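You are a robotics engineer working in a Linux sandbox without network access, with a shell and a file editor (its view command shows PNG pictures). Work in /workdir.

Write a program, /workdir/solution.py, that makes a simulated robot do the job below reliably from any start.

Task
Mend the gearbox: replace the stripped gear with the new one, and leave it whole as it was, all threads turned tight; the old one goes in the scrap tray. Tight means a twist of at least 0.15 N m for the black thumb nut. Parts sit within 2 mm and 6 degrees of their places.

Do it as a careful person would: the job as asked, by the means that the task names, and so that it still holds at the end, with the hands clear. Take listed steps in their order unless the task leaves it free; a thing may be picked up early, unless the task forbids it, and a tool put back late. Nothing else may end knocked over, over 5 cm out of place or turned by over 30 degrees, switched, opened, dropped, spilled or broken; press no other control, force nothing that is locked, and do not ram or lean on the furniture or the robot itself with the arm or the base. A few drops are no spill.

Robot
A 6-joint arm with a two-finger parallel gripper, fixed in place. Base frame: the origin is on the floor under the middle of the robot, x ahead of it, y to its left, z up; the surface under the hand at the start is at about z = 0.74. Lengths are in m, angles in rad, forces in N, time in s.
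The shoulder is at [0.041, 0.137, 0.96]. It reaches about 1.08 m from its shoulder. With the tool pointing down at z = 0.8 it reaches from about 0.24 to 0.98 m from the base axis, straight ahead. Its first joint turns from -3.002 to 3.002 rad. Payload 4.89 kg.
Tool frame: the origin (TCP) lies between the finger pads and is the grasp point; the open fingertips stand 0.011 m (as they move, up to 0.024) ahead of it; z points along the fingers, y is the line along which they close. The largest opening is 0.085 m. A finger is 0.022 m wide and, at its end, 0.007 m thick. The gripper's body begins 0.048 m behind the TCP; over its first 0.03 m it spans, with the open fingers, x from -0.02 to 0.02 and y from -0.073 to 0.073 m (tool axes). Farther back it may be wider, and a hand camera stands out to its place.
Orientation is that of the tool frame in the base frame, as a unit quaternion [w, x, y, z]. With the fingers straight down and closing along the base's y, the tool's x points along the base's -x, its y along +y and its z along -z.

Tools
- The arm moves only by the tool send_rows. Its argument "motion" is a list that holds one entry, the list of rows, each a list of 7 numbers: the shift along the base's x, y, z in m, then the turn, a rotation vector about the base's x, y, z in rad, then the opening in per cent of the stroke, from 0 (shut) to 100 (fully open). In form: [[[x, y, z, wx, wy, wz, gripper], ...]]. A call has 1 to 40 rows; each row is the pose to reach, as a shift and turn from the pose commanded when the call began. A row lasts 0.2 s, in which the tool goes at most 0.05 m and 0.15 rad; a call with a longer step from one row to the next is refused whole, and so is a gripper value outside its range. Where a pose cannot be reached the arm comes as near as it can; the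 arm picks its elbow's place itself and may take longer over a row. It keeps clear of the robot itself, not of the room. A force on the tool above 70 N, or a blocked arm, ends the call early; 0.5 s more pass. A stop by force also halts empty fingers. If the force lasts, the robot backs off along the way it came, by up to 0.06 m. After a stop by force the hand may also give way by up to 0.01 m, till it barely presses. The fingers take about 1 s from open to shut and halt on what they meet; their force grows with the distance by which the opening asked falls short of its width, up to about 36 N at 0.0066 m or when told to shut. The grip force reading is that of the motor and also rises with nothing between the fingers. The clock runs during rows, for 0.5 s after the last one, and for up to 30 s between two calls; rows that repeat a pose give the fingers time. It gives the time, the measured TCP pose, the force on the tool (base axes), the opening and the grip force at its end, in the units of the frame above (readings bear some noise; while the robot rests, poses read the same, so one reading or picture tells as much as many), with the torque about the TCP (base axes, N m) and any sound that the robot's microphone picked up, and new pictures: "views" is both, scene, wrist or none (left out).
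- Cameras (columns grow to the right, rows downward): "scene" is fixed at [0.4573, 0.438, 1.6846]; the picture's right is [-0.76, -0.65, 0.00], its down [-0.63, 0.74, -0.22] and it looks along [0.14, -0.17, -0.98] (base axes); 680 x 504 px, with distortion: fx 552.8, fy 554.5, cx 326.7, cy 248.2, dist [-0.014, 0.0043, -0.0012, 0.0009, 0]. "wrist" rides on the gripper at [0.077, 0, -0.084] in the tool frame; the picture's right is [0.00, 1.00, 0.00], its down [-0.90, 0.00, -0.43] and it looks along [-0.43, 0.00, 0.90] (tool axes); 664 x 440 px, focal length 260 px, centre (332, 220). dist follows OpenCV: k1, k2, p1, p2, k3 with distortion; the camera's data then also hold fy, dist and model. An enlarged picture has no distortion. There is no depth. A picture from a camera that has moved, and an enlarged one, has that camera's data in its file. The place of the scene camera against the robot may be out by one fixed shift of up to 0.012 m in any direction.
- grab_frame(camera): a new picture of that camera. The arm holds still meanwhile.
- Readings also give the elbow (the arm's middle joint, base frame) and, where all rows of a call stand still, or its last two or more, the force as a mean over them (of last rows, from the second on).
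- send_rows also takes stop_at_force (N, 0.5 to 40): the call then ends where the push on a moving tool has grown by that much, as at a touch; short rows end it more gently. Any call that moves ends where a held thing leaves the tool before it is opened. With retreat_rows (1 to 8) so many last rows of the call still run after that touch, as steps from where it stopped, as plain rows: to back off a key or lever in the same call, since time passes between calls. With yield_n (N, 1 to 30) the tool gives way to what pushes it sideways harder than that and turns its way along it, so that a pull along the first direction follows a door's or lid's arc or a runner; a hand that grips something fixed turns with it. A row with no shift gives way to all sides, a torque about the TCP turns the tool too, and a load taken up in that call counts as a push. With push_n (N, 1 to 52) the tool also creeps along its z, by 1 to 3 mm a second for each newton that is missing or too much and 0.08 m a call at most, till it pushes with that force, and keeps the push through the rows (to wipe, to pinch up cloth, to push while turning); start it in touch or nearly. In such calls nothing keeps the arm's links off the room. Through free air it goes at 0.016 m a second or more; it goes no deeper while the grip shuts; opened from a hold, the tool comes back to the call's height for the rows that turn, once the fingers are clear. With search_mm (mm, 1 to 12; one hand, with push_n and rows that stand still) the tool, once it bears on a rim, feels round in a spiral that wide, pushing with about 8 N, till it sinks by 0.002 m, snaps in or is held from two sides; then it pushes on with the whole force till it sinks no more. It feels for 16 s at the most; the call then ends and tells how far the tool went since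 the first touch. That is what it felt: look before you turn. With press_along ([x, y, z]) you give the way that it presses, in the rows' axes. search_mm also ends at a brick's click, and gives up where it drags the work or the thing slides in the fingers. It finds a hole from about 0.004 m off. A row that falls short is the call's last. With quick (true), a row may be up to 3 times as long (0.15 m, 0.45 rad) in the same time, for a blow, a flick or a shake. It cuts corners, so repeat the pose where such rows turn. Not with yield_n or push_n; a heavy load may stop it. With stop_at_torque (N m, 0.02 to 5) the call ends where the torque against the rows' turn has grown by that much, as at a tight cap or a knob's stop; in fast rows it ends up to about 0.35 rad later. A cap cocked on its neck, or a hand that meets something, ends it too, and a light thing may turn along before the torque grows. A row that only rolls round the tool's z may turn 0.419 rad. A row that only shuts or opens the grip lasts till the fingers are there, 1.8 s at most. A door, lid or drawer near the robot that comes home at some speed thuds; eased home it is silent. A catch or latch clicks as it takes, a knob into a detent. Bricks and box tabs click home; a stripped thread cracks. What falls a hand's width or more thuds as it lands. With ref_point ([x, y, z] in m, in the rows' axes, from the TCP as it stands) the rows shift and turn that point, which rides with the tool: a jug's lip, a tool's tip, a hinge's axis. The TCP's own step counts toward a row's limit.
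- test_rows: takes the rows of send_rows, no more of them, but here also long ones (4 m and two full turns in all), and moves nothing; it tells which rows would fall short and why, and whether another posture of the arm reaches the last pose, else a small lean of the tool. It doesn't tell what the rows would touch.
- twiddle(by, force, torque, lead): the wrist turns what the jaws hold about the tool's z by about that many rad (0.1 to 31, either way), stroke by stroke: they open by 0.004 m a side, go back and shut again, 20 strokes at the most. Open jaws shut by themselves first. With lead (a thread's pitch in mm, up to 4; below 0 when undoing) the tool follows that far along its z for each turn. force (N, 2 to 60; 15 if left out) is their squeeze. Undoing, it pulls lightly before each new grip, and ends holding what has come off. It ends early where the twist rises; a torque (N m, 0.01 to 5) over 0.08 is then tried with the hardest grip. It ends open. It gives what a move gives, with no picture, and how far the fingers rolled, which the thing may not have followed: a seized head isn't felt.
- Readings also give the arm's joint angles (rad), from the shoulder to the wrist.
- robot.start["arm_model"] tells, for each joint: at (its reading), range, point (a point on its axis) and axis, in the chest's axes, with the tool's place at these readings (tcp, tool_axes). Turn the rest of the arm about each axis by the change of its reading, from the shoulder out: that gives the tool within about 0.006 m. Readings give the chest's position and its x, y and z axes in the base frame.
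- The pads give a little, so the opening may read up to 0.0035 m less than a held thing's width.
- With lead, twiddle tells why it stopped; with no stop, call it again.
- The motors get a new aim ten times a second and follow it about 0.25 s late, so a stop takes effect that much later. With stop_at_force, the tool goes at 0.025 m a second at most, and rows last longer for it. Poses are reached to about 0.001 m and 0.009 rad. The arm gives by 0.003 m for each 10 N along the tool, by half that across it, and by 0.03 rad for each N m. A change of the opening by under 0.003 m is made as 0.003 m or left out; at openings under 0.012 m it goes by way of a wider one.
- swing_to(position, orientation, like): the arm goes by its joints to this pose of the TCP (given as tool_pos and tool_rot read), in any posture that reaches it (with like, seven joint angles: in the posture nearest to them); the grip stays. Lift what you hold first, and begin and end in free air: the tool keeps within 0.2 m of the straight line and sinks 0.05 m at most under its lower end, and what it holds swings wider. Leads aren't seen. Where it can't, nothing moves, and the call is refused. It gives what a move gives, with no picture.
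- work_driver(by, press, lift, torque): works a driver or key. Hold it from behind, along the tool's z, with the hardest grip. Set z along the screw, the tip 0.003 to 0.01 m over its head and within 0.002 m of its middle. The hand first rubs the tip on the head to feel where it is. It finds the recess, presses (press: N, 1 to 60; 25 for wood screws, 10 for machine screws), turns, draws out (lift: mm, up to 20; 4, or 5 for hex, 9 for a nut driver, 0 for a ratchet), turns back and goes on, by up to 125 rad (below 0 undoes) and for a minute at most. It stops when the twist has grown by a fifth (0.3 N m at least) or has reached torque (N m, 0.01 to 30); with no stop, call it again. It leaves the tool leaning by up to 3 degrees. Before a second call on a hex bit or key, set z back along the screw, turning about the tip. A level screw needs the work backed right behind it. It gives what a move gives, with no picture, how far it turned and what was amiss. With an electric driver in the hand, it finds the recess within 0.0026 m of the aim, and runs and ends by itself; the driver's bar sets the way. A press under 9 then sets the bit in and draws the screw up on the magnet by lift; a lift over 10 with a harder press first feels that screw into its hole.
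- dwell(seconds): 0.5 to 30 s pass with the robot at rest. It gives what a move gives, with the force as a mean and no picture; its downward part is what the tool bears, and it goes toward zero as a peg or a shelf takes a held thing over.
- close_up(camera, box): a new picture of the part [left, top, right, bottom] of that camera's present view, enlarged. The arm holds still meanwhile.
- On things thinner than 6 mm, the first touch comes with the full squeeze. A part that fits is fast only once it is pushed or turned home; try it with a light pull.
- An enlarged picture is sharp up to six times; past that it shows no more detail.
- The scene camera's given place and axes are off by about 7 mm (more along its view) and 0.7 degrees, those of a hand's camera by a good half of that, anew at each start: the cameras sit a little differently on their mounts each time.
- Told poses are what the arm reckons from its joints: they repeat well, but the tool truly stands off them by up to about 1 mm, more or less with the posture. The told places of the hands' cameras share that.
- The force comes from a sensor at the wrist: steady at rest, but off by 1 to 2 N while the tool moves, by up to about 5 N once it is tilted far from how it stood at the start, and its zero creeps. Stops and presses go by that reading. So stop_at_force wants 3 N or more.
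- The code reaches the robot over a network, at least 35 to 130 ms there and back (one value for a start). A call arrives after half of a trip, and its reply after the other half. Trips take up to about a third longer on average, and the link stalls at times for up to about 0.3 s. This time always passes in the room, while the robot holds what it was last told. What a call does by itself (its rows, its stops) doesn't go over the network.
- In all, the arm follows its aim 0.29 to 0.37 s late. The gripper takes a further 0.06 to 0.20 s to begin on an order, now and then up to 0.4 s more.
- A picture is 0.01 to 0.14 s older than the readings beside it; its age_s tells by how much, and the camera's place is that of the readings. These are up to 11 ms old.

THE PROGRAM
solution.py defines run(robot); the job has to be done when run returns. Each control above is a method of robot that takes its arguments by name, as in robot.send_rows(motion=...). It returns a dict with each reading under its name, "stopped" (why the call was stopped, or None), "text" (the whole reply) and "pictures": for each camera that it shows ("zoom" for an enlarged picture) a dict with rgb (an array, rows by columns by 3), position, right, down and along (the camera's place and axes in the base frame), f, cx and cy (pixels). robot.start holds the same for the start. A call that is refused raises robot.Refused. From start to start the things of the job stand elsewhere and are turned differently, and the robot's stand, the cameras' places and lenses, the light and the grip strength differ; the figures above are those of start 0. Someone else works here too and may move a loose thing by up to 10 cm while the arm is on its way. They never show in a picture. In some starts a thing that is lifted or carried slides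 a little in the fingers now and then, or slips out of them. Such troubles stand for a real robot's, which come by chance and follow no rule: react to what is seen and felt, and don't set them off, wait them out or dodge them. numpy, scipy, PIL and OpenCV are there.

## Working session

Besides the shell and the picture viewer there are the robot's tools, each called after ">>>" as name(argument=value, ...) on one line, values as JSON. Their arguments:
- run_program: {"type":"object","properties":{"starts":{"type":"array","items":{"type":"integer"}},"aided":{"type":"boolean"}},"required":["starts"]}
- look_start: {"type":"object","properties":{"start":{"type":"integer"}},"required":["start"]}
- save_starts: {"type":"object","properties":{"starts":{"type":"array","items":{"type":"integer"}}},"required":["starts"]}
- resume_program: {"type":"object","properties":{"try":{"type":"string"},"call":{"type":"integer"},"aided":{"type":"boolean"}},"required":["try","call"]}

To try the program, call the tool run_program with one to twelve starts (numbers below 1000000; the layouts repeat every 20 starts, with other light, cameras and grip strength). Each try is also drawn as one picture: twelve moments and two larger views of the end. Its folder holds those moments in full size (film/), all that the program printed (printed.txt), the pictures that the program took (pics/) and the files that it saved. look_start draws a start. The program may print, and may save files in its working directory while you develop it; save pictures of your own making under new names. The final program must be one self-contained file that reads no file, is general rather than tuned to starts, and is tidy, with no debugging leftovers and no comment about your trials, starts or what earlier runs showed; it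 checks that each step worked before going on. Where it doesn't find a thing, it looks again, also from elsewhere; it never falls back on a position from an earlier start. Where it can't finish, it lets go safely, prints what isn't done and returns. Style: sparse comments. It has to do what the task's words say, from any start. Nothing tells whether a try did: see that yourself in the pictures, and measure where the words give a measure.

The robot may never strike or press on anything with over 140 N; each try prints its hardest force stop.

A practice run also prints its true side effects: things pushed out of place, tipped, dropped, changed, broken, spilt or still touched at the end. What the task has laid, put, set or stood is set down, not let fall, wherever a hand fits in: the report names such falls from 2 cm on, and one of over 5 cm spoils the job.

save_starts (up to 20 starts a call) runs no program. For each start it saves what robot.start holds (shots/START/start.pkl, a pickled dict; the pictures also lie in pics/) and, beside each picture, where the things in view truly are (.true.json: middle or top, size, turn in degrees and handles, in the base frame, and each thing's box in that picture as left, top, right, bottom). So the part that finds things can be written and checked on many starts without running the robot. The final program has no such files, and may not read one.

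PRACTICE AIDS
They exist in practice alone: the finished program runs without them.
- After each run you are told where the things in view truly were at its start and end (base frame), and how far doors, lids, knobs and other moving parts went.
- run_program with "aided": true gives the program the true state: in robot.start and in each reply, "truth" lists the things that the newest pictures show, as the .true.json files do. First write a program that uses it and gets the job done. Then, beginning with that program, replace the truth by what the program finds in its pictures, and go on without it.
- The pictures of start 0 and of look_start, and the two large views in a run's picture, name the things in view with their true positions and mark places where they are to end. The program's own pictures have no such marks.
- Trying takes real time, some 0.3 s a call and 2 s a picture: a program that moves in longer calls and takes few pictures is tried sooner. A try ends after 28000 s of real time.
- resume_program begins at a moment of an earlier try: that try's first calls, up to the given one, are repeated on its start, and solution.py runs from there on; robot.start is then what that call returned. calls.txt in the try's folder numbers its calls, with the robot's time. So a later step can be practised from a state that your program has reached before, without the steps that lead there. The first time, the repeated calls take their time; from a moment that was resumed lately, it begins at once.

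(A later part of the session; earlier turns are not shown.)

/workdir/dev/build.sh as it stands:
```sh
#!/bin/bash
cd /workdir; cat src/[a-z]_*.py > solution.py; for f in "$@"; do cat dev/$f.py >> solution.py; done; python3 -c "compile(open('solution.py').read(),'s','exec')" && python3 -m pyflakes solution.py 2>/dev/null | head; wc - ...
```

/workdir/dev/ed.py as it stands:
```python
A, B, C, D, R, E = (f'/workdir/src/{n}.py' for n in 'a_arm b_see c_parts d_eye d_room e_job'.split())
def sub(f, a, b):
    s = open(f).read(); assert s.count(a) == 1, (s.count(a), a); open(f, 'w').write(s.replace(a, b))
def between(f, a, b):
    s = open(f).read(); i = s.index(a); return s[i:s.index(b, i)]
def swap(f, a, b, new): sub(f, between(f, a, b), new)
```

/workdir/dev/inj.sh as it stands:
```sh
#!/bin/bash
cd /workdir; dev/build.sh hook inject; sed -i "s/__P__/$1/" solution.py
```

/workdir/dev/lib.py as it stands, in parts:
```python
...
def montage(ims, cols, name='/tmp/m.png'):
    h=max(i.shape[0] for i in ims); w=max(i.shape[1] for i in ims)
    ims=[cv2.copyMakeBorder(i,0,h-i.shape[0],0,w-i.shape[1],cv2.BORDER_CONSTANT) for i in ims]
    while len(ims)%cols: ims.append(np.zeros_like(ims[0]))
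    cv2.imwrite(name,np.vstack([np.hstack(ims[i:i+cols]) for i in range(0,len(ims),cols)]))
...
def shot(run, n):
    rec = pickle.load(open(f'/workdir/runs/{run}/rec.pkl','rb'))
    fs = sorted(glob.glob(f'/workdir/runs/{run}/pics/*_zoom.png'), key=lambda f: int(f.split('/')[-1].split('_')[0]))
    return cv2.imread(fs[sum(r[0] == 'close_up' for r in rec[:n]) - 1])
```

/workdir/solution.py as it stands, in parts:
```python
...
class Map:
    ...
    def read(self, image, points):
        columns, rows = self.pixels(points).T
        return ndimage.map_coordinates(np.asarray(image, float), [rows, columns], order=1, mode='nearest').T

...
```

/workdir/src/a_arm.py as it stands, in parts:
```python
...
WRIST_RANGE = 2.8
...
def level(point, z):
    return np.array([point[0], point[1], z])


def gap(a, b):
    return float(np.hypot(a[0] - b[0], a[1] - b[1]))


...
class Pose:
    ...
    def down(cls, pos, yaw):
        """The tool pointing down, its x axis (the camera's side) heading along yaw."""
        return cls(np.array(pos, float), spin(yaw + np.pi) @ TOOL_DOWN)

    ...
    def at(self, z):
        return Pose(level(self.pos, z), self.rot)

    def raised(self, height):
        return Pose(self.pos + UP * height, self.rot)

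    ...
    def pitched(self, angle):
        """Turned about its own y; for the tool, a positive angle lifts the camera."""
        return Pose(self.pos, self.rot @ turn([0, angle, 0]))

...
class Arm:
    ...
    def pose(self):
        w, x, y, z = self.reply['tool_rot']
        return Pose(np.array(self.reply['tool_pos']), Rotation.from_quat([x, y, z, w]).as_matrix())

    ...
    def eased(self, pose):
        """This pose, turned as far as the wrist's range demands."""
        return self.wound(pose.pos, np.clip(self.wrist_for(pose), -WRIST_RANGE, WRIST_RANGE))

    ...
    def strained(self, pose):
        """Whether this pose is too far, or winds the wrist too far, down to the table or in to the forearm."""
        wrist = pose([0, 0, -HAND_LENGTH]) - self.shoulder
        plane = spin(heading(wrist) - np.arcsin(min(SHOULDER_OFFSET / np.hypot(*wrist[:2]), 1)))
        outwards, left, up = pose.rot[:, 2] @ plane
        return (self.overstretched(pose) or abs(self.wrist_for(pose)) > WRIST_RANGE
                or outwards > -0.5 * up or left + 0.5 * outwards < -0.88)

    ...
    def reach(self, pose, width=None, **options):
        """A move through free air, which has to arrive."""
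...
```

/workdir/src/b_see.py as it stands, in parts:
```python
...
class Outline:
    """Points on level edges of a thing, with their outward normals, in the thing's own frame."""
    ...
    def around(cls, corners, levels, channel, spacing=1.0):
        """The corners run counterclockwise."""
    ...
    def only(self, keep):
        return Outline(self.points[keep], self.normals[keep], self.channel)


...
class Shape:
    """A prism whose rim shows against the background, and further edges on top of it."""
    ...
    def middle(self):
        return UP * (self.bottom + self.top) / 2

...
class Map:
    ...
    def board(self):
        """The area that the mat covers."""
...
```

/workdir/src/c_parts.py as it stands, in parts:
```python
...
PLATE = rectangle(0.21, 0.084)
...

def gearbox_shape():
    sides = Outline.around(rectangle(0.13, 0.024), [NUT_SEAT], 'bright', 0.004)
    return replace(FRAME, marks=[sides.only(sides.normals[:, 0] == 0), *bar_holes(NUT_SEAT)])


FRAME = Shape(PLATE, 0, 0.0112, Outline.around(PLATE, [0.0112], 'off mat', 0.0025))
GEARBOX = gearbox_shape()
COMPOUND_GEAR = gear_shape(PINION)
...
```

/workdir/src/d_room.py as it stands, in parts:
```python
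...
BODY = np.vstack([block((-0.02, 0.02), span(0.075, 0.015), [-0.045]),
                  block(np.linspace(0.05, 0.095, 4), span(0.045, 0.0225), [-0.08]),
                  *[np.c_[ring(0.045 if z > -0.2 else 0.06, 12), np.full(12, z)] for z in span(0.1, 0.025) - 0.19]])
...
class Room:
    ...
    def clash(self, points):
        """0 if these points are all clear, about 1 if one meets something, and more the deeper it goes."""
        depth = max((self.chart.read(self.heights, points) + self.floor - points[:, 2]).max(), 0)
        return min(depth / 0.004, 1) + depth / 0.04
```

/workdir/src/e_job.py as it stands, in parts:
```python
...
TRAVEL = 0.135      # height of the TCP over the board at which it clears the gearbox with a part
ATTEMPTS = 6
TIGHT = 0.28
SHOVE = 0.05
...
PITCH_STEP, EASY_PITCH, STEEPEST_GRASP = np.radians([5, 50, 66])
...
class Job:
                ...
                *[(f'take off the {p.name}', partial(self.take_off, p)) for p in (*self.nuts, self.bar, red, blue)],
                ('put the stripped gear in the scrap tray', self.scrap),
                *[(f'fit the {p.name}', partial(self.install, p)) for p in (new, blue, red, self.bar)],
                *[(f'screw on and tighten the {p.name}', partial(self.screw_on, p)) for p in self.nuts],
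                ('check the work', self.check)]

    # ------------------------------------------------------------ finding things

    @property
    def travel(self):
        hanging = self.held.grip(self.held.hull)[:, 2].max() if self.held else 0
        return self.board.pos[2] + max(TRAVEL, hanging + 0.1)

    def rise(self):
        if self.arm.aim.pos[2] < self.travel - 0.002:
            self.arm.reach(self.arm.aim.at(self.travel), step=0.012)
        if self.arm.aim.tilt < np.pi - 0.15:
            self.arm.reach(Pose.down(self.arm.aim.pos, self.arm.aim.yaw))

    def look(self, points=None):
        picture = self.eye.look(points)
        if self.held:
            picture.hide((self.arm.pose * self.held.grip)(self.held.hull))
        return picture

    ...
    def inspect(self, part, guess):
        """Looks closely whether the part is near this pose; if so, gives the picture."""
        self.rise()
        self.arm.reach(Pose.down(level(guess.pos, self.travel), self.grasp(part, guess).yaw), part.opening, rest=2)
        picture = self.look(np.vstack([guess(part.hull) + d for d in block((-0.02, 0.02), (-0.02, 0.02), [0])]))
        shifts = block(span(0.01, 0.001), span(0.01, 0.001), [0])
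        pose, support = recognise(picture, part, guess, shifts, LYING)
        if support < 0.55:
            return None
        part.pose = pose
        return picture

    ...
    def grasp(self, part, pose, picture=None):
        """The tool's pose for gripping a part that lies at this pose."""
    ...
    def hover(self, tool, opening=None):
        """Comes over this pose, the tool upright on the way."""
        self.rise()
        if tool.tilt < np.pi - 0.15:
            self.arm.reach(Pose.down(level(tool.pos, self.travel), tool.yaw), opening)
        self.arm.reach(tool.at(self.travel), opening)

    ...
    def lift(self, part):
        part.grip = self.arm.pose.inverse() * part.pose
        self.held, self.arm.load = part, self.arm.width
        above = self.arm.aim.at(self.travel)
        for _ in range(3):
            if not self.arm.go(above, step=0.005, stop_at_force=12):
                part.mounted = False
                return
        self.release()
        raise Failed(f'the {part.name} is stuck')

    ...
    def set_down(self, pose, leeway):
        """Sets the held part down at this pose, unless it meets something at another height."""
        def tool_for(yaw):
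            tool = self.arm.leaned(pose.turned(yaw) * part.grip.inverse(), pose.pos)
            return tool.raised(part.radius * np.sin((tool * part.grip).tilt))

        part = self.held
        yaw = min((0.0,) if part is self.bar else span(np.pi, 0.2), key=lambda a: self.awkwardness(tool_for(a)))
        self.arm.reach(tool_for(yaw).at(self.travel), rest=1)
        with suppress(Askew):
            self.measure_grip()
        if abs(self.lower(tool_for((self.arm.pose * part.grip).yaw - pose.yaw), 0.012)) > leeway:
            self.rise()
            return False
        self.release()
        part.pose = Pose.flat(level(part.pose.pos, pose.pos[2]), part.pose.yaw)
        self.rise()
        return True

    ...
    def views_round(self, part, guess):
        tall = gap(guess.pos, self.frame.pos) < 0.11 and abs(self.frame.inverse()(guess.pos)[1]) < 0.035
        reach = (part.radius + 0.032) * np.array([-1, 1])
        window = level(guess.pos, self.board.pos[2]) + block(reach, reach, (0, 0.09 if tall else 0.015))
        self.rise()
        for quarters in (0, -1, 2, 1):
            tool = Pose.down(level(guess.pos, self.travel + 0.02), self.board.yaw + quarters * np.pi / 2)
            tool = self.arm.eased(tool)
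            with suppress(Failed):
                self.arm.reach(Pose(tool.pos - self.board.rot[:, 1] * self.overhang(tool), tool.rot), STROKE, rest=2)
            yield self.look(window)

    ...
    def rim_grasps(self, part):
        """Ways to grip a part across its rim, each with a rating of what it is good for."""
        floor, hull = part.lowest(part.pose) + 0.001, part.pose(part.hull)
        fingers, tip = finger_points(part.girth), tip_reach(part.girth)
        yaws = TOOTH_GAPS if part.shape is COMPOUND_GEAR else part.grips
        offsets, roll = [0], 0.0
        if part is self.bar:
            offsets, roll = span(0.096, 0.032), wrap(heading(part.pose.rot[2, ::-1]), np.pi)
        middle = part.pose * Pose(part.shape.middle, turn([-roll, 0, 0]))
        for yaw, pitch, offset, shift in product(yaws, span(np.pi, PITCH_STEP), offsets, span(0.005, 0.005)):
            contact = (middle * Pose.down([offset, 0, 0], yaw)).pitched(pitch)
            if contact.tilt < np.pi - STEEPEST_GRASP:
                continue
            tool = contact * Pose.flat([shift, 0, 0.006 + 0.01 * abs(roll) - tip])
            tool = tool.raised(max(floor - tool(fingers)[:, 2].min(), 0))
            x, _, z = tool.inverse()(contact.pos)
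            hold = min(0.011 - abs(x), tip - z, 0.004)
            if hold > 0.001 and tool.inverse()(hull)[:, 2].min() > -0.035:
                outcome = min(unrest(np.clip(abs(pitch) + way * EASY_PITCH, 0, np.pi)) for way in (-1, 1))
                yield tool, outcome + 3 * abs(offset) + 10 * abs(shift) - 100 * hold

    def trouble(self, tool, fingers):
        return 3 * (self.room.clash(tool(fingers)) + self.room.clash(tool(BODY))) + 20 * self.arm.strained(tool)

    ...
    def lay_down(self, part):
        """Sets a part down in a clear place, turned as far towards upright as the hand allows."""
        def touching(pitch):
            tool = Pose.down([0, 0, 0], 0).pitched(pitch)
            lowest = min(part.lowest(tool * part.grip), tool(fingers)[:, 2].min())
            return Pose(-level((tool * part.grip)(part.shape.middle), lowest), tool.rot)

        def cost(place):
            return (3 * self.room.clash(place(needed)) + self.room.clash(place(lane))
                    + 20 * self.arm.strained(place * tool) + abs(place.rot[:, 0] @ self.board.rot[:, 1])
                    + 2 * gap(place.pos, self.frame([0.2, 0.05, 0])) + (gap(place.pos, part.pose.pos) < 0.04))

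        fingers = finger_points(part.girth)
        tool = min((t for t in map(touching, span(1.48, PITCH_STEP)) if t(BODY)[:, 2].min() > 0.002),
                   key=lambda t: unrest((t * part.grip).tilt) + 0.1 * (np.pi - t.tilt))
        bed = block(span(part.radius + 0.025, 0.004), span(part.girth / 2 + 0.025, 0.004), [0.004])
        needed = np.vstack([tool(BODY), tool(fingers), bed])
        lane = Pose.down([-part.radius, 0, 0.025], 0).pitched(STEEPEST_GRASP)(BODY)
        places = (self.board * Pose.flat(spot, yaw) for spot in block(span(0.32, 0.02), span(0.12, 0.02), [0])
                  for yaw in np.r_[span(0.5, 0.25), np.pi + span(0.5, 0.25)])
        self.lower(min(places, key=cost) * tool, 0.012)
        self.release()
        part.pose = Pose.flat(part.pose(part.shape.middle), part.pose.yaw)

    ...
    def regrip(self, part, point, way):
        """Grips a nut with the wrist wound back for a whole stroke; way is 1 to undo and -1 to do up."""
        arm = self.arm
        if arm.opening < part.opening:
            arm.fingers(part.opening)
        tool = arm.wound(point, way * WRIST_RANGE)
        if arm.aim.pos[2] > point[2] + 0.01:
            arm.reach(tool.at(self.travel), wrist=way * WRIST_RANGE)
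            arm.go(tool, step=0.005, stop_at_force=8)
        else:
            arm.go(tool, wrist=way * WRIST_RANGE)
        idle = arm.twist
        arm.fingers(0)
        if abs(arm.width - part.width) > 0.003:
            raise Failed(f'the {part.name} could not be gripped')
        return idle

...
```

```bash
cd /workdir && grep -E "^\[(20[5-9]|21[0-8]) " runs/020_start67/log.txt | cut -c1-250; cat runs/020_start67/printed.txt | tail -5; ls runs/020_start67
```

```text
[205 430s]   close_up {'camera': 'wrist', 'box': [0, 0, 664, 440]}
[205 430s] STUDY top bar at [152, 85, 5] tilt 180
[205 430s] STANDS False
[206 432s]   rows 8 [60.5, -240.2, -145.1] -1.57 45 {'quick': True} -> [0.7025, 0.1179, 0.8833] [0.3, 0.8, 0.2] 0.01 0.0384 1.546  
[207 434s]   rows 3 [0.1, 0.1, 0.1] 0.0 45 {'quick': True} -> [0.7027, 0.1184, 0.8839] [-0.5, 1.8, -2.9] -0.07 0.0384 0.841  
[208 439s]   rows 23 [0.0, -0.0, -114.0] 0.0 45 {'stop_at_force': 8} -> [0.7033, 0.1184, 0.7695] [0.2, 2.2, -2.2] 0.0 0.0384 0.838  
[209 441s]   rows 1 [0.0, 0.0, 0.0] 0.0 0 {} -> [0.7033, 0.1183, 0.7695] [0.3, 2.1, -1.7] 0.01 0.0239 0.838  
[209 441s] >> lift top bar
[210 447s]   rows 26 [0.0, 0.0, 127.2] 0.0 0 {'stop_at_force': 12} -> [0.7028, 0.1184, 0.8968] [0.3, 1.6, -3.7] 0.0 0.0239 0.84  
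[211 453s]   rows 26 [0.0, -0.0, 127.3] 0.0 0 {'stop_at_force': 12} -> [0.7025, 0.1184, 1.0239] [0.8, 1.8, -3.9] 0.09 0.0239 0.84  
[211 453s] SEIZE top bar RIM True yaw 180 pitch 65 roll -0 at [232, 85, 21] width 0.0239
[211 453s] >> lay_down top bar
[212 456s]   rows 8 [0.0, 0.0, 0.0] -0.0 0 {} -> [0.7032, 0.1184, 1.0244] [0.7, 0.1, -0.5] 0.03 0.0239 1.543  
[213 461s]   rows 22 [38.6, -16.1, -0.0] 3.14 0 {} -> [0.7418, 0.1022, 1.024] [0.0, 0.3, -0.1] 0.02 0.0239 -1.616  
[214 464s]   rows 10 [-0.1, 0.0, 0.1] 0.0 0 {} -> [0.7416, 0.1019, 1.0247] [-0.4, 1.8, -3.3] -0.08 0.0239 -2.731  
[215 472s]   rows 35 [-0.0, 0.1, -171.8] 0.0 0 {'stop_at_force': 7} -> [0.7415, 0.1024, 0.8525] [0.3, 1.6, -3.0] 0.05 0.0239 -2.745  
[216 474s]   rows 9 [0.0, -0.0, -18.0] 0.0 0 {'stop_at_force': 4} -> [0.7416, 0.102, 0.835] [-0.1, 1.9, -1.9] -0.02 0.0239 -2.758  
[216 474s] LOWER height -5.5 off [ 0.1 -0.3] yaw 28
[217 476s]   rows 1 [0.0, 0.0, 0.0] 0.0 45 {} -> [0.7416, 0.1019, 0.8341] [0.2, 2.4, -2.6] 0.03 0.038 -2.742  
[217 476s] RELEASE yaw -1 pitch -80 roll 0 at [249, 124, 85]
[218 477s]   rows 5 [0.0, 0.0, 49.0] 0.0 45 {} -> [0.7414, 0.102, 0.8839] [0.4, 2.2, -3.0] 0.01 0.038 -2.74  
The top bar slipped out of the fingers.
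The top bar slipped out of the fingers.
The top bar slipped out of the fingers.
The top bar slipped out of the fingers.
The gearbox is mended.
calls.txt
film
film.png
log.txt
pics
printed.txt
rec.pkl
solution.py
```

```bash
cd /workdir && cp solution.py /tmp/sol_inj.py && printf 'def run(robot):\n    robot.dwell(seconds=1)\n' > solution.py && sed -n '550,556p' runs/020_start67/calls.txt | cut -c1-150; grep -E "SURVEY" runs/020_start63/log.txt; cat > /tmp/v.py <<'EOF'
exec(open('/workdir/dev/lib.py').read())
montage([shot('020_start63', 436), shot('020_start63', 429)], 2)
EOF
python3 /tmp/v.py
```

```text
550 1239.4 s send_rows
551 1245.4 s send_rows
552 1248.5 s send_rows
553 1251.2 s send_rows
554 1252.2 s send_rows
555 1254.3 s send_rows
556 1254.5 s close_up
[24 36s] SURVEY [617.03, 350.25, np.float64(-1572.3)]
[67 128s] SURVEY [616.94, 350.03, np.float64(-1573.0)]
[110 221s] SURVEY [616.94, 350.26, np.float64(-1572.2)]
[266 571s] SURVEY [618.03, 349.99, np.float64(-1560.8)]
[273 580s] SURVEY [618.1, 350.15, np.float64(-1560.6)]
[279 585s] SURVEY [618.07, 349.92, np.float64(-1561.0)]
[429 903s] SURVEY [618.21, 349.77, np.float64(-1560.7)]
[436 914s] SURVEY [618.23, 348.23, np.float64(-1561.4)]
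[442 919s] SURVEY [618.03, 350.01, np.float64(-1560.9)]
```

View /tmp/m.png

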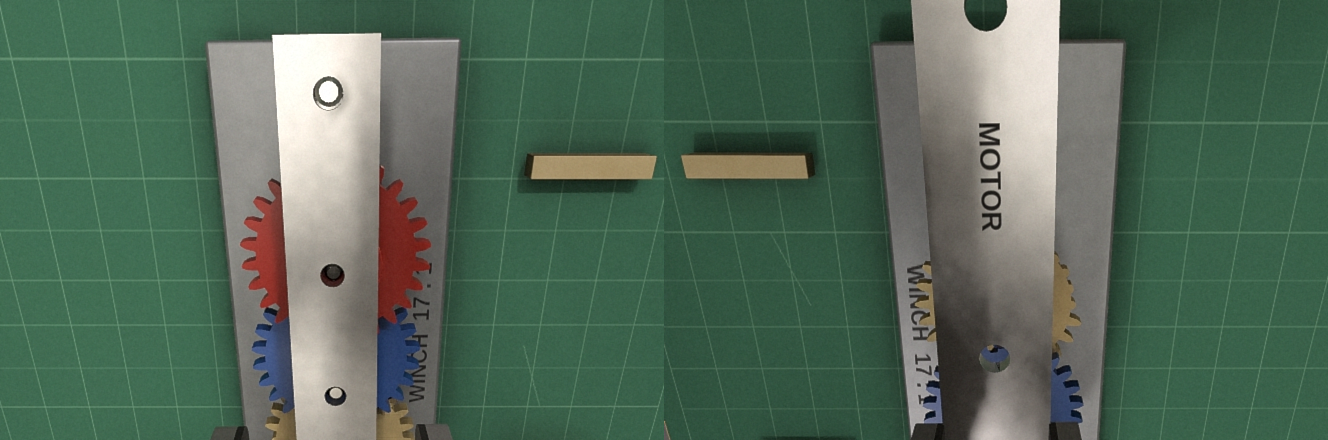

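>>> resume_program(try="020_start67", call=552)

```text
start 67: the program ran to its end; ended at 1250 s after 1 calls; force stops 0; side effects: gb bar is still touched; picture: runs/021_start67/film.png
truly, at the start (base frame, m): new gear middle [0.569, 0.148, 0.757], turned 31.0 degrees; blue gear middle [0.617, 0.34, 0.806], turned -90.0 degrees; red drum gear middle [0.617, 0.303, 0.813], turned -90.0 degrees; top bar middle [0.617, 0.35, 0.824], turned -90.0 degrees; black thumb nut middle [0.617, 0.44, 0.834], turned -90.0 degrees; black thumb nut middle [0.617, 0.26, 0.834], turned -90.0 degrees; stripped gear middle [0.618, 0.376, 0.799], turned -90.0 degrees; scrap top [0.642, 0.595, 0.753], turned -90.0 degrees
truly, at the end (base frame, m): new gear middle [0.569, 0.148, 0.757], turned 31.0 degrees; blue gear middle [0.617, 0.34, 0.806], turned -90.0 degrees; red drum gear middle [0.617, 0.303, 0.813], turned -92.0 degrees; top bar middle [0.704, 0.135, 0.944], turned -90.0 degrees; black thumb nut middle [0.506, 0.5, 0.756], turned -101.0 degrees; black thumb nut middle [0.508, 0.199, 0.756], turned -88.0 degrees; stripped gear middle [0.619, 0.376, 0.799], turned -90.0 degrees; scrap top [0.642, 0.595, 0.753], turned -90.0 degrees; green lead middle [0.889, 0.045, 0.743]; gearbox leaflet middle [0.9, 0.35, 0.873], turned -90.0 degrees; gearbox frame middle [0.617, 0.35, 0.793], turned -90.0 degrees; gearbox project board middle [0.632, 0.35, 0.75], turned -90.0 degrees; motor pinion middle [0.617, 0.413, 0.794], turned to -3.3 degrees (shut 0.0, open 360.0); teal club t-shirt middle [0.619, -0.181, 0.772], its own corners (two of the hem, then the upper outer ends) [[0.615, -0.102, 0.741], [0.623, -0.174, 0.741], [0.521, -0.23, 0.741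], [0.696, -0.126, 0.741]], the middle of its top edge [0.597, -0.265, 0.745], 20% lying open; blue lead middle [0.835, -0.144, 0.743]; green plug middle [0.998, 0.071, 0.746], turned -90.0 degrees
truly, parts that move: motor pinion turns from 0 (shut) to 360 (open) degrees: -0 at the start, -3.3 to -0 on the way, -3.3 at the end
```

>>> resume_program(try="020_start67", call=555)

```text
start 67: the program ran to its end; ended at 1258 s after 1 calls; force stops 0; side effects: gb bar was dropped, not set down; picture: runs/022_start67/film.png
truly, at the start (base frame, m): new gear middle [0.569, 0.148, 0.757], turned 31.0 degrees; blue gear middle [0.617, 0.34, 0.806], turned -90.0 degrees; red drum gear middle [0.617, 0.303, 0.813], turned -90.0 degrees; top bar middle [0.617, 0.35, 0.824], turned -90.0 degrees; black thumb nut middle [0.617, 0.44, 0.834], turned -90.0 degrees; black thumb nut middle [0.617, 0.26, 0.834], turned -90.0 degrees; stripped gear middle [0.618, 0.376, 0.799], turned -90.0 degrees; scrap top [0.642, 0.595, 0.753], turned -90.0 degrees
truly, at the end (base frame, m): new gear middle [0.569, 0.148, 0.757], turned 31.0 degrees; blue gear middle [0.617, 0.34, 0.806], turned -90.0 degrees; red drum gear middle [0.617, 0.303, 0.813], turned -92.0 degrees; top bar middle [0.74, 0.194, 0.751], turned 91.0 degrees; black thumb nut middle [0.506, 0.5, 0.756], turned -101.0 degrees; black thumb nut middle [0.508, 0.199, 0.756], turned -88.0 degrees; stripped gear middle [0.619, 0.376, 0.799], turned -90.0 degrees; scrap top [0.642, 0.595, 0.753], turned -90.0 degrees; green lead middle [0.889, 0.045, 0.743]; gearbox leaflet middle [0.9, 0.35, 0.873], turned -90.0 degrees; gearbox frame middle [0.617, 0.35, 0.793], turned -90.0 degrees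; gearbox project board middle [0.632, 0.35, 0.75], turned -90.0 degrees; blue lead middle [0.835, -0.144, 0.743]; green plug middle [0.998, 0.071, 0.746], turned -90.0 degrees; teal club t-shirt middle [0.619, -0.181, 0.772], its own corners (two of the hem, then the upper outer ends) [[0.615, -0.102, 0.741], [0.623, -0.174, 0.741], [0.521, -0.23, 0.741], [0.696, -0.126, 0.741]], the middle of its top edge [0.597, -0.265, 0.745], 20% lying open; motor pinion middle [0.617, 0.413, 0.794], turned to -3.3 degrees (shut 0.0, open 360.0)
truly, parts that move: motor pinion turns from 0 (shut) to 360 (open) degrees: -3.3 at the start, -3.3 to -3.3 on the way, -3.3 at the end
```

```bash
cd /workdir && cat > solution.py <<'EOF'
def run(robot):
    d = 0.05
    robot.send_rows(motion=[[[0, 0, -d * k / 5, 0, 0, 0, 0] for k in range(1, 6)]])
    r = robot.send_rows(motion=[[[0, 0, 0, 0, 0, 0, 45]] * 3])
    print(r['text'][-200:])
    robot.dwell(seconds=2)
EOF
```

```text
(no output)
```

>>> resume_program(try="020_start67", call=552)

```text
start 67: the program ran to its end; ended at 1255 s after 3 calls; force stops 0; side effects: none; picture: runs/023_start67/film.png
truly, at the start (base frame, m): new gear middle [0.569, 0.148, 0.757], turned 31.0 degrees; blue gear middle [0.617, 0.34, 0.806], turned -90.0 degrees; red drum gear middle [0.617, 0.303, 0.813], turned -90.0 degrees; top bar middle [0.617, 0.35, 0.824], turned -90.0 degrees; black thumb nut middle [0.617, 0.44, 0.834], turned -90.0 degrees; black thumb nut middle [0.617, 0.26, 0.834], turned -90.0 degrees; stripped gear middle [0.618, 0.376, 0.799], turned -90.0 degrees; scrap top [0.642, 0.595, 0.753], turned -90.0 degrees
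truly, at the end (base frame, m): new gear middle [0.569, 0.148, 0.757], turned 31.0 degrees; blue gear middle [0.617, 0.34, 0.806], turned -90.0 degrees; red drum gear middle [0.617, 0.303, 0.813], turned -92.0 degrees; top bar middle [0.768, 0.048, 0.751], turned -74.0 degrees; black thumb nut middle [0.506, 0.5, 0.756], turned -101.0 degrees; black thumb nut middle [0.508, 0.199, 0.756], turned -88.0 degrees; stripped gear middle [0.619, 0.376, 0.799], turned -90.0 degrees; scrap top [0.642, 0.595, 0.753], turned -90.0 degrees; green lead middle [0.889, 0.045, 0.743]; gearbox frame middle [0.617, 0.35, 0.793], turned -90.0 degrees; gearbox project board middle [0.632, 0.35, 0.75], turned -90.0 degrees; gearbox leaflet middle [0.9, 0.35, 0.873], turned -90.0 degrees; motor pinion middle [0.617, 0.413, 0.794], turned to -3.3 degrees (shut 0.0, open 360.0); teal club t-shirt middle [0.619, -0.181, 0.772], its own corners (two of the hem, then the upper outer ends) [[0.615, -0.102, 0.741], [0.623, -0.174, 0.741], [0.521, -0.23, 0.741], [0.696, -0.126, 0.741]], the middle of its top edge [0.597, -0.265, 0.745], 20% lying open; blue lead middle [0.835, -0.144, 0.743]; green plug middle [0.998, 0.071, 0.746], turned -90.0 degrees
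truly, parts that move: motor pinion turns from 0 (shut) to 360 (open) degrees: -3.3 at the start, -3.3 to -3.3 on the way, -3.3 at the end
 1.539]
elbow: [0.232, 0.0029, 1.3491]
joints allow a turn about the tool's z of: [1.396, -4.538]
chest position: [-0.0002, 0.0, 0.9602]
chest axes: [[1.0, 0.0, 0.0], [0.0, 1.0, 0.0], [0.0, 0.0, 1.0]]
```

```bash
cd /workdir && cat > /tmp/p.py <<'EOF'
exec(open('/workdir/dev/ed.py').read())
swap(E, "    @property\n    def travel(self):", "    def look(self, points=None):", '''    def aloft(self, tool):
        """This pose at the height for travel; a part gripped any way is carried by its middle."""
        part = self.held
        depth = tool.pos[2] - (tool * part.grip)(part.shape.middle)[2] if part and part.fallen else 0
        return tool.at(self.board.pos[2] + max(TRAVEL, CARRY + depth))

    def rise(self):
        above = self.aloft(self.arm.aim)
        if self.arm.aim.pos[2] < above.pos[2] - 0.002:
            self.arm.reach(above, step=0.012)
        if above.tilt < np.pi - 0.15:
            self.arm.reach(self.aloft(Pose.down(above.pos, above.yaw)))

''')
sub(E, "self.arm.reach(Pose.down(level(guess.pos, self.travel), self.grasp(part, guess).yaw), part.opening, rest=2)",
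       "self.arm.reach(self.aloft(Pose.down(guess.pos, self.grasp(part, guess).yaw)), part.opening, rest=2)")
sub(E, "self.arm.reach(Pose.down(level(tool.pos, self.travel), tool.yaw), opening)\n        self.arm.reach(tool.at(self.travel), opening)",
       "self.arm.reach(self.aloft(Pose.down(tool.pos, tool.yaw)), opening)\n        self.arm.reach(self.aloft(tool), opening)")
sub(E, "above = self.arm.aim.at(self.travel)", "above = self.aloft(self.arm.aim)")
sub(E, "self.arm.reach(tool_for(yaw).at(self.travel), rest=1)", "self.arm.reach(self.aloft(tool_for(yaw)), rest=1)")
sub(E, "            tool = Pose.down(level(guess.pos, self.travel + 0.02), self.board.yaw + quarters * np.pi / 2)\n            tool = self.arm.eased(tool)\n",
       "            tool = self.arm.eased(self.aloft(Pose.down(guess.pos, self.board.yaw + quarters * np.pi / 2)).raised(0.02))\n")
sub(E, "arm.reach(tool.at(self.travel), wrist=way * WRIST_RANGE)", "arm.reach(self.aloft(tool), wrist=way * WRIST_RANGE)")
sub(E, "ATTEMPTS = 6\n", "CARRY = 0.13        # likewise of a part's middle, whichever way it hangs\nATTEMPTS = 6\n")
sub(E, "            if contact.tilt < np.pi - STEEPEST_GRASP:\n                continue\n",
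'''            hangs_low = part is self.bar and abs(np.sin(pitch)) > 0.2
            beside = (contact.pos - self.frame.pos) @ self.board.rot[:, 0] > 0.19
            if contact.tilt < np.pi - STEEPEST_GRASP or hangs_low and not beside:
                continue
''')
sub(E, '''            return (3 * self.room.clash(place(needed)) + self.room.clash(place(lane))
                    + 20 * self.arm.strained(place * tool) + abs(place.rot[:, 0] @ self.board.rot[:, 1])
                    + 2 * gap(place.pos, self.frame([0.2, 0.05, 0])) + (gap(place.pos, part.pose.pos) < 0.04))
''', '''            return (self.trouble(place * tool, fingers) + 3 * self.room.clash(place(bed))
                    + min(self.trouble(place * steep, fingers) / 3, 1.5) + abs(place.rot[:, 0] @ self.board.rot[:, 1])
                    + 2 * gap(place.pos, self.board([0.2, 0.035, 0])) + (gap(place.pos, part.pose.pos) < 0.04))
''')
sub(E, '''        needed = np.vstack([tool(BODY), tool(fingers), bed])
        lane = Pose.down([-part.radius, 0, 0.025], 0).pitched(STEEPEST_GRASP)(BODY)
''', '''        steep = Pose.down([-part.radius, 0, 0.025], 0).pitched(STEEPEST_GRASP)
''')
sub(E, "return Pose(-level((tool * part.grip)(part.shape.middle), lowest), tool.rot)", "return Pose(-level((tool * part.grip)(part.shape.middle), lowest - 0.0001), tool.rot)")
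sub(C, "FRAME = Shape(PLATE, 0, 0.0112, Outline.around(PLATE, [0.0112], 'off mat', 0.0025))\n", "FRAME = frame_shape()\n")
sub(C, "def gearbox_shape():", '''def frame_shape():
    """The base plate, less the middle of its ends, where the top bar may pass for its edge."""
    rim = Outline.around(PLATE, [0.0112], 'off mat', 0.002)
    return Shape(PLATE, 0, 0.0112, rim.only(np.abs(rim.points[:, 1]) > 0.023))


def gearbox_shape():''')
EOF
python3 /tmp/p.py && grep -n "self.travel" src/*; sed -n '/def lay_down/,/def recover/p' src/e_job.py
```

```text
    def lay_down(self, part):
        """Sets a part down in a clear place, turned as far towards upright as the hand allows."""
        def touching(pitch):
            tool = Pose.down([0, 0, 0], 0).pitched(pitch)
            lowest = min(part.lowest(tool * part.grip), tool(fingers)[:, 2].min())
            return Pose(-level((tool * part.grip)(part.shape.middle), lowest - 0.0001), tool.rot)

        def cost(place):
            return (self.trouble(place * tool, fingers) + 3 * self.room.clash(place(bed))
                    + min(self.trouble(place * steep, fingers) / 3, 1.5) + abs(place.rot[:, 0] @ self.board.rot[:, 1])
                    + 2 * gap(place.pos, self.board([0.2, 0.035, 0])) + (gap(place.pos, part.pose.pos) < 0.04))

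        fingers = finger_points(part.girth)
        tool = min((t for t in map(touching, span(1.48, PITCH_STEP)) if t(BODY)[:, 2].min() > 0.002),
                   key=lambda t: unrest((t * part.grip).tilt) + 0.1 * (np.pi - t.tilt))
        bed = block(span(part.radius + 0.025, 0.004), span(part.girth / 2 + 0.025, 0.004), [0.004])
        steep = Pose.down([-part.radius, 0, 0.025], 0).pitched(STEEPEST_GRASP)
        places = (self.board * Pose.flat(spot, yaw) for spot in block(span(0.32, 0.02), span(0.12, 0.02), [0])
                  for yaw in np.r_[span(0.5, 0.25), np.pi + span(0.5, 0.25)])
        self.lower(min(places, key=cost) * tool, 0.012)
        self.release()
        part.pose = Pose.flat(part.pose(part.shape.middle), part.pose.yaw)

    def recover(self, part, elsewhere):
```

```bash
cd /workdir && sed -i 's/lowest - 0.0001)/lowest)/' src/e_job.py && dev/inj.sh "dict(stripped=0.9, top=0.5, nut=0.4, red=0.5, blue=0.5, new=0.5)"
```

```text
1653 solution.py
```

>>> run_program(starts=[45,67,69,70,71,72], aided=true)

```text
start 45: the program ran to its end; ended at 604 s after 318 calls; force stops 0; side effects: none; picture: runs/024_start45/film.png
truly, at the start (base frame, m): new gear middle [0.657, 0.083, 0.757], turned -90.0 degrees; blue gear middle [0.617, 0.34, 0.806], turned -90.0 degrees; red drum gear middle [0.617, 0.304, 0.813], turned -90.0 degrees; top bar middle [0.617, 0.35, 0.824], turned -90.0 degrees; black thumb nut middle [0.617, 0.44, 0.834], turned -90.0 degrees; black thumb nut middle [0.617, 0.26, 0.834], turned -90.0 degrees; stripped gear middle [0.618, 0.377, 0.799], turned -90.0 degrees; scrap top [0.598, 0.526, 0.753], turned -7.0 degrees; scrap tray middle [0.598, 0.526, 0.759], turned -7.0 degrees; motor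 pinion middle [0.617, 0.413, 0.794], turned to -0.0 degrees (shut 0.0, open 360.0)
truly, at the end (base frame, m): new gear middle [0.657, 0.083, 0.757], turned -90.0 degrees; blue gear middle [0.617, 0.34, 0.806], turned -90.0 degrees; red drum gear middle [0.617, 0.304, 0.813], turned -90.0 degrees; top bar middle [0.617, 0.35, 0.824], turned -90.0 degrees; black thumb nut middle [0.593, 0.554, 0.76], turned 9.0 degrees; black thumb nut middle [0.507, 0.199, 0.756], turned -58.0 degrees; stripped gear middle [0.619, 0.377, 0.799], turned -90.0 degrees; scrap top [0.599, 0.528, 0.753], turned -7.0 degrees; gearbox frame middle [0.617, 0.35, 0.793], turned -90.0 degrees; gearbox project board middle [0.632, 0.35, 0.75], turned -90.0 degrees; gearbox leaflet middle [0.9, 0.35, 0.873], turned -90.0 degrees; scrap tray middle [0.599, 0.528, 0.759], turned -7.0 degrees
truly, parts that move: motor pinion turns from 0 (shut) to 360 (open) degrees: -0 at the start, -0 to -0 on the way, -0 at the end
The nut at the drum end slipped out of the fingers.
The nut at the drum end slipped out of the fingers.
The nut at the motor end slipped out of the fingers.
Stopped: the nut at the motor end could not be set upright. Not done: take off the nut at the motor end; take off the top bar; take off the red gear; take off the blue gear; put the stripped gear in the scrap tray; fit the new gear; fit the blue gear; fit the red gear; fit the top bar; screw on and tighten the nut at the drum end; screw on and tighten the nut at the motor end; check the work.

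start 67: the program ran to its end; ended at 538 s after 270 calls; force stops 0; side effects: none; picture: runs/024_start67/film.png
truly, at the start (base frame, m): new gear middle [0.569, 0.148, 0.757], turned 31.0 degrees; blue gear middle [0.617, 0.34, 0.806], turned -90.0 degrees; red drum gear middle [0.617, 0.303, 0.813], turned -90.0 degrees; top bar middle [0.617, 0.35, 0.824], turned -90.0 degrees; black thumb nut middle [0.617, 0.44, 0.834], turned -90.0 degrees; black thumb nut middle [0.617, 0.26, 0.834], turned -90.0 degrees; stripped gear middle [0.618, 0.376, 0.799], turned -90.0 degrees; scrap top [0.642, 0.595, 0.753], turned -90.0 degrees
truly, at the end (base frame, m): new gear middle [0.569, 0.148, 0.757], turned 31.0 degrees; blue gear middle [0.617, 0.34, 0.806], turned -90.0 degrees; red drum gear middle [0.617, 0.303, 0.813], turned -90.0 degrees; top bar middle [0.617, 0.35, 0.824], turned -90.0 degrees; black thumb nut middle [0.354, 0.601, 0.747], turned -41.0 degrees; black thumb nut middle [0.508, 0.2, 0.756], turned -22.0 degrees; stripped gear middle [0.618, 0.376, 0.799], turned -90.0 degrees; scrap top [0.642, 0.595, 0.753], turned -90.0 degrees; motor pinion middle [0.617, 0.413, 0.794], turned to -0.0 degrees (shut 0.0, open 360.0); gearbox frame middle [0.617, 0.35, 0.793], turned -90.0 degrees; gearbox project board middle [0.632, 0.35, 0.75], turned -90.0 degrees; gearbox leaflet middle [0.9, 0.35, 0.873], turned -90.0 degrees; scrap tray middle [0.642, 0.595, 0.759], turned -90.0 degrees
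truly, parts that move: motor pinion turns from 0 (shut) to 360 (open) degrees: -0 at the start, -0 to -0 on the way, -0 at the end
The nut at the drum end slipped out of the fingers.
The nut at the drum end slipped out of the fingers.
The nut at the motor end slipped out of the fingers.
 in g
    r = f(self, *a, **k)
  File "solution.py", line 1096, in pick
    self.recover(part, attempt > 1)
    ~~~~~~~~~~~~^^^^^^^^^^^^^^^^^^^
  File "solution.py", line 1352, in recover
    self.shove(part)
    ~~~~~~~~~~^^^^^^
  File "solution.py", line 1596, in g
    r = f(self, *a, **k)
  File "solution.py", line 1309, in shove
    tool, way = min(pushes(), key=lambda push: cost(*push))
                ~~~^^^^^^^^^^^^^^^^^^^^^^^^^^^^^^^^^^^^^^^^
ValueError: min() iterable argument is empty

start 69: the program ran to its end; ended at 1152 s after 580 calls; force stops 0; side effects: gb worn was dropped, not set down; picture: runs/024_start69/film.png
truly, at the start (base frame, m): new gear middle [0.458, 0.466, 0.757], turned 167.0 degrees; blue gear middle [0.302, 0.641, 0.806], turned -45.0 degrees; red drum gear middle [0.328, 0.616, 0.813], turned -45.0 degrees; top bar middle [0.295, 0.648, 0.824], turned -45.0 degrees; black thumb nut middle [0.231, 0.712, 0.834], turned -45.0 degrees; black thumb nut middle [0.359, 0.585, 0.834], turned -45.0 degrees; stripped gear middle [0.277, 0.668, 0.799], turned -45.0 degrees; scrap top [0.139, 0.839, 0.753], turned -45.0 degrees
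truly, at the end (base frame, m): new gear middle [0.276, 0.667, 0.799], turned 177.0 degrees; blue gear middle [0.302, 0.642, 0.806], turned -47.0 degrees; red drum gear middle [0.328, 0.616, 0.813], turned 67.0 degrees; top bar middle [0.296, 0.649, 0.824], turned -45.0 degrees; black thumb nut middle [0.231, 0.712, 0.834], turned -74.0 degrees; black thumb nut middle [0.359, 0.585, 0.834], turned -72.0 degrees; stripped gear middle [0.139, 0.847, 0.761], turned -42.0 degrees; scrap top [0.139, 0.845, 0.753], turned -45.0 degrees; motor pinion middle [0.25, 0.693, 0.794], turned to 0.0 degrees (shut 0.0, open 360.0); gearbox frame middle [0.295, 0.649, 0.793], turned -45.0 degrees; gearbox project board middle [0.306, 0.659, 0.75], turned -45.0 degrees; gearbox leaflet middle [0.494, 0.86, 0.873], turned -44.0 degrees; scrap tray middle [0.139, 0.845, 0.759], turned -45.0 degrees
truly, parts that move: motor pinion turns from 0 (shut) to 360 (open) degrees: -0 at the start, -0 to -0 on the way, 0 at the end
The top bar slipped out of the fingers.
The red gear slipped out of the fingers.
The stripped gear slipped out of the fingers.
The stripped gear slipped out of the fingers.
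The nut at the drum end slipped out of the fingers.
The nut at the drum end is tight at 0.32 N m after 6.0 turns.
The nut at the motor end is tight at 0.31 N m after 6.0 turns.
The gearbox is mended.

start 70: the program ran to its end; ended at 1460 s after 782 calls; force stops 0; side effects: none; picture: runs/024_start70/film.png
truly, at the start (base frame, m): new gear middle [0.683, 0.198, 0.757], turned 141.0 degrees; blue gear middle [0.667, 0.39, 0.806], turned -90.0 degrees; red drum gear middle [0.667, 0.353, 0.813], turned -90.0 degrees; top bar middle [0.667, 0.4, 0.824], turned -90.0 degrees; black thumb nut middle [0.667, 0.49, 0.834], turned -90.0 degrees; black thumb nut middle [0.667, 0.31, 0.834], turned -90.0 degrees; stripped gear middle [0.668, 0.426, 0.799], turned -90.0 degrees; scrap top [0.68, 0.582, 0.753], turned 5.0 degrees
truly, at the end (base frame, m): new gear middle [0.666, 0.427, 0.799], turned 138.0 degrees; blue gear middle [0.666, 0.39, 0.806], turned 18.0 degrees; red drum gear middle [0.667, 0.353, 0.813], turned -174.0 degrees; top bar middle [0.667, 0.4, 0.824], turned -91.0 degrees; black thumb nut middle [0.667, 0.49, 0.834], turned -133.0 degrees; black thumb nut middle [0.666, 0.31, 0.834], turned -50.0 degrees; stripped gear middle [0.681, 0.584, 0.761], turned -14.0 degrees; scrap top [0.68, 0.582, 0.753], turned 5.0 degrees; motor pinion middle [0.667, 0.463, 0.794], turned to 11.4 degrees (shut 0.0, open 360.0); gearbox frame middle [0.667, 0.4, 0.793], turned -90.0 degrees; gearbox project board middle [0.682, 0.4, 0.75], turned -90.0 degrees; scrap tray middle [0.68, 0.582, 0.759], turned 5.0 degrees; gearbox leaflet middle [0.958, 0.47, 0.873], turned -91.0 degrees
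truly, parts that move: motor pinion turns from 0 (shut) to 360 (open) degrees: -0 at the start, -0 to 11.4 on the way, 11.4 at the end
The nut at the drum end slipped out of the fingers.
The top bar slipped out of the fingers.
The top bar slipped out of the fingers.
The red gear slipped out of the fingers.
The red gear slipped out of the fingers.
The stripped gear slipped out of the fingers.
The stripped gear slipped out of the fingers.
The stripped gear slipped out of the fingers.
The blue gear slipped out of the fingers.
The nut at the drum end is tight at 0.29 N m after 6.0 turns.
The nut at the motor end is tight at 0.31 N m after 6.0 turns.
The gearbox is mended.

start 71: the program ran to its end; ended at 1466 s after 807 calls; force stops 0; side effects: none; picture: runs/024_start71/film.png
truly, at the start (base frame, m): new gear middle [0.718, 0.069, 0.757], turned 124.0 degrees; blue gear middle [0.717, 0.29, 0.806], turned -90.0 degrees; red drum gear middle [0.717, 0.253, 0.813], turned -90.0 degrees; top bar middle [0.717, 0.3, 0.824], turned -90.0 degrees; black thumb nut middle [0.717, 0.39, 0.834], turned -90.0 degrees; black thumb nut middle [0.717, 0.21, 0.834], turned -90.0 degrees; stripped gear middle [0.718, 0.326, 0.799], turned -90.0 degrees; scrap top [0.708, 0.489, 0.753], turned -130.0 degrees; motor pinion middle [0.717, 0.363, 0.794], turned to -0.0 degrees (shut 0.0, open 360.0); gearbox frame middle [0.717, 0.3, 0.793], turned -90.0 degrees
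truly, at the end (base frame, m): new gear middle [0.717, 0.327, 0.799], turned 132.0 degrees; blue gear middle [0.716, 0.291, 0.806], turned -120.0 degrees; red drum gear middle [0.716, 0.254, 0.813], turned -162.0 degrees; top bar middle [0.716, 0.3, 0.824], turned -90.0 degrees; black thumb nut middle [0.717, 0.39, 0.834], turned -144.0 degrees; black thumb nut middle [0.716, 0.21, 0.834], turned -96.0 degrees; stripped gear middle [0.71, 0.491, 0.761], turned -128.0 degrees; scrap top [0.709, 0.49, 0.753], turned -130.0 degrees; motor pinion middle [0.717, 0.363, 0.794], turned to 3.5 degrees (shut 0.0, open 360.0); gearbox frame middle [0.716, 0.3, 0.793], turned -90.0 degrees; gearbox project board middle [0.732, 0.3, 0.75], turned -90.0 degrees; gearbox leaflet middle [1.0, 0.3, 0.873], turned -90.0 degrees; scrap tray middle [0.709, 0.49, 0.759], turned -130.0 degrees
truly, parts that move: motor pinion turns from 0 (shut) to 360 (open) degrees: -0 at the start, -0 to 3.5 on the way, 3.5 at the end
The nut at the motor end slipped out of the fingers.
The blue gear slipped out of the fingers.
The blue gear slipped out of the fingers.
The stripped gear slipped out of the fingers.
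The red gear slipped out of the fingers.
The nut at the drum end slipped out of the fingers.
The nut at the drum end is tight at 0.38 N m after 6.0 turns.
The nut at the motor end is tight at 0.32 N m after 6.0 turns.
The gearbox is mended.

start 72: the program ran to its end; ended at 195 s after 96 calls; force stops 0; side effects: none; picture: runs/024_start72/film.png
truly, at the start (base frame, m): new gear middle [0.587, 0.08, 0.757], turned 91.0 degrees; blue gear middle [0.617, 0.29, 0.806], turned -90.0 degrees; red drum gear middle [0.617, 0.253, 0.813], turned -90.0 degrees; top bar middle [0.617, 0.3, 0.824], turned -90.0 degrees; black thumb nut middle [0.617, 0.39, 0.834], turned -90.0 degrees; black thumb nut middle [0.617, 0.21, 0.834], turned -90.0 degrees; stripped gear middle [0.618, 0.326, 0.799], turned -90.0 degrees; scrap top [0.642, 0.545, 0.753], turned -90.0 degrees; motor pinion middle [0.617, 0.363, 0.794], turned to -0.0 degrees (shut 0.0, open 360.0)
truly, at the end (base frame, m): new gear middle [0.587, 0.08, 0.757], turned 91.0 degrees; blue gear middle [0.617, 0.29, 0.806], turned -90.0 degrees; red drum gear middle [0.617, 0.254, 0.813], turned -90.0 degrees; top bar middle [0.617, 0.3, 0.824], turned -90.0 degrees; black thumb nut middle [0.617, 0.39, 0.834], turned -90.0 degrees; black thumb nut middle [0.506, 0.09, 0.759], turned -90.0 degrees; stripped gear middle [0.619, 0.327, 0.799], turned -90.0 degrees; scrap top [0.642, 0.545, 0.753], turned -90.0 degrees; motor pinion middle [0.617, 0.363, 0.794], turned to -0.0 degrees (shut 0.0, open 360.0); gearbox frame middle [0.617, 0.3, 0.793], turned -90.0 degrees; gearbox project board middle [0.632, 0.3, 0.75], turned -90.0 degrees; gearbox leaflet middle [0.907, 0.298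, 0.873], turned -91.0 degrees; scrap tray middle [0.642, 0.545, 0.759], turned -90.0 degrees
truly, parts that move: motor pinion turns from 0 (shut) to 360 (open) degrees: -0 at the start, -0 to -0 on the way, -0 at the end
Stopped: there is no room to set the nut at the drum end down. Not done: take off the nut at the drum end; take off the nut at the motor end; take off the top bar; take off the red gear; take off the blue gear; put the stripped gear in the scrap tray; fit the new gear; fit the blue gear; fit the red gear; fit the top bar; screw on and tighten the nut at the drum end; screw on and tighten the nut at the motor end; check the work.
```

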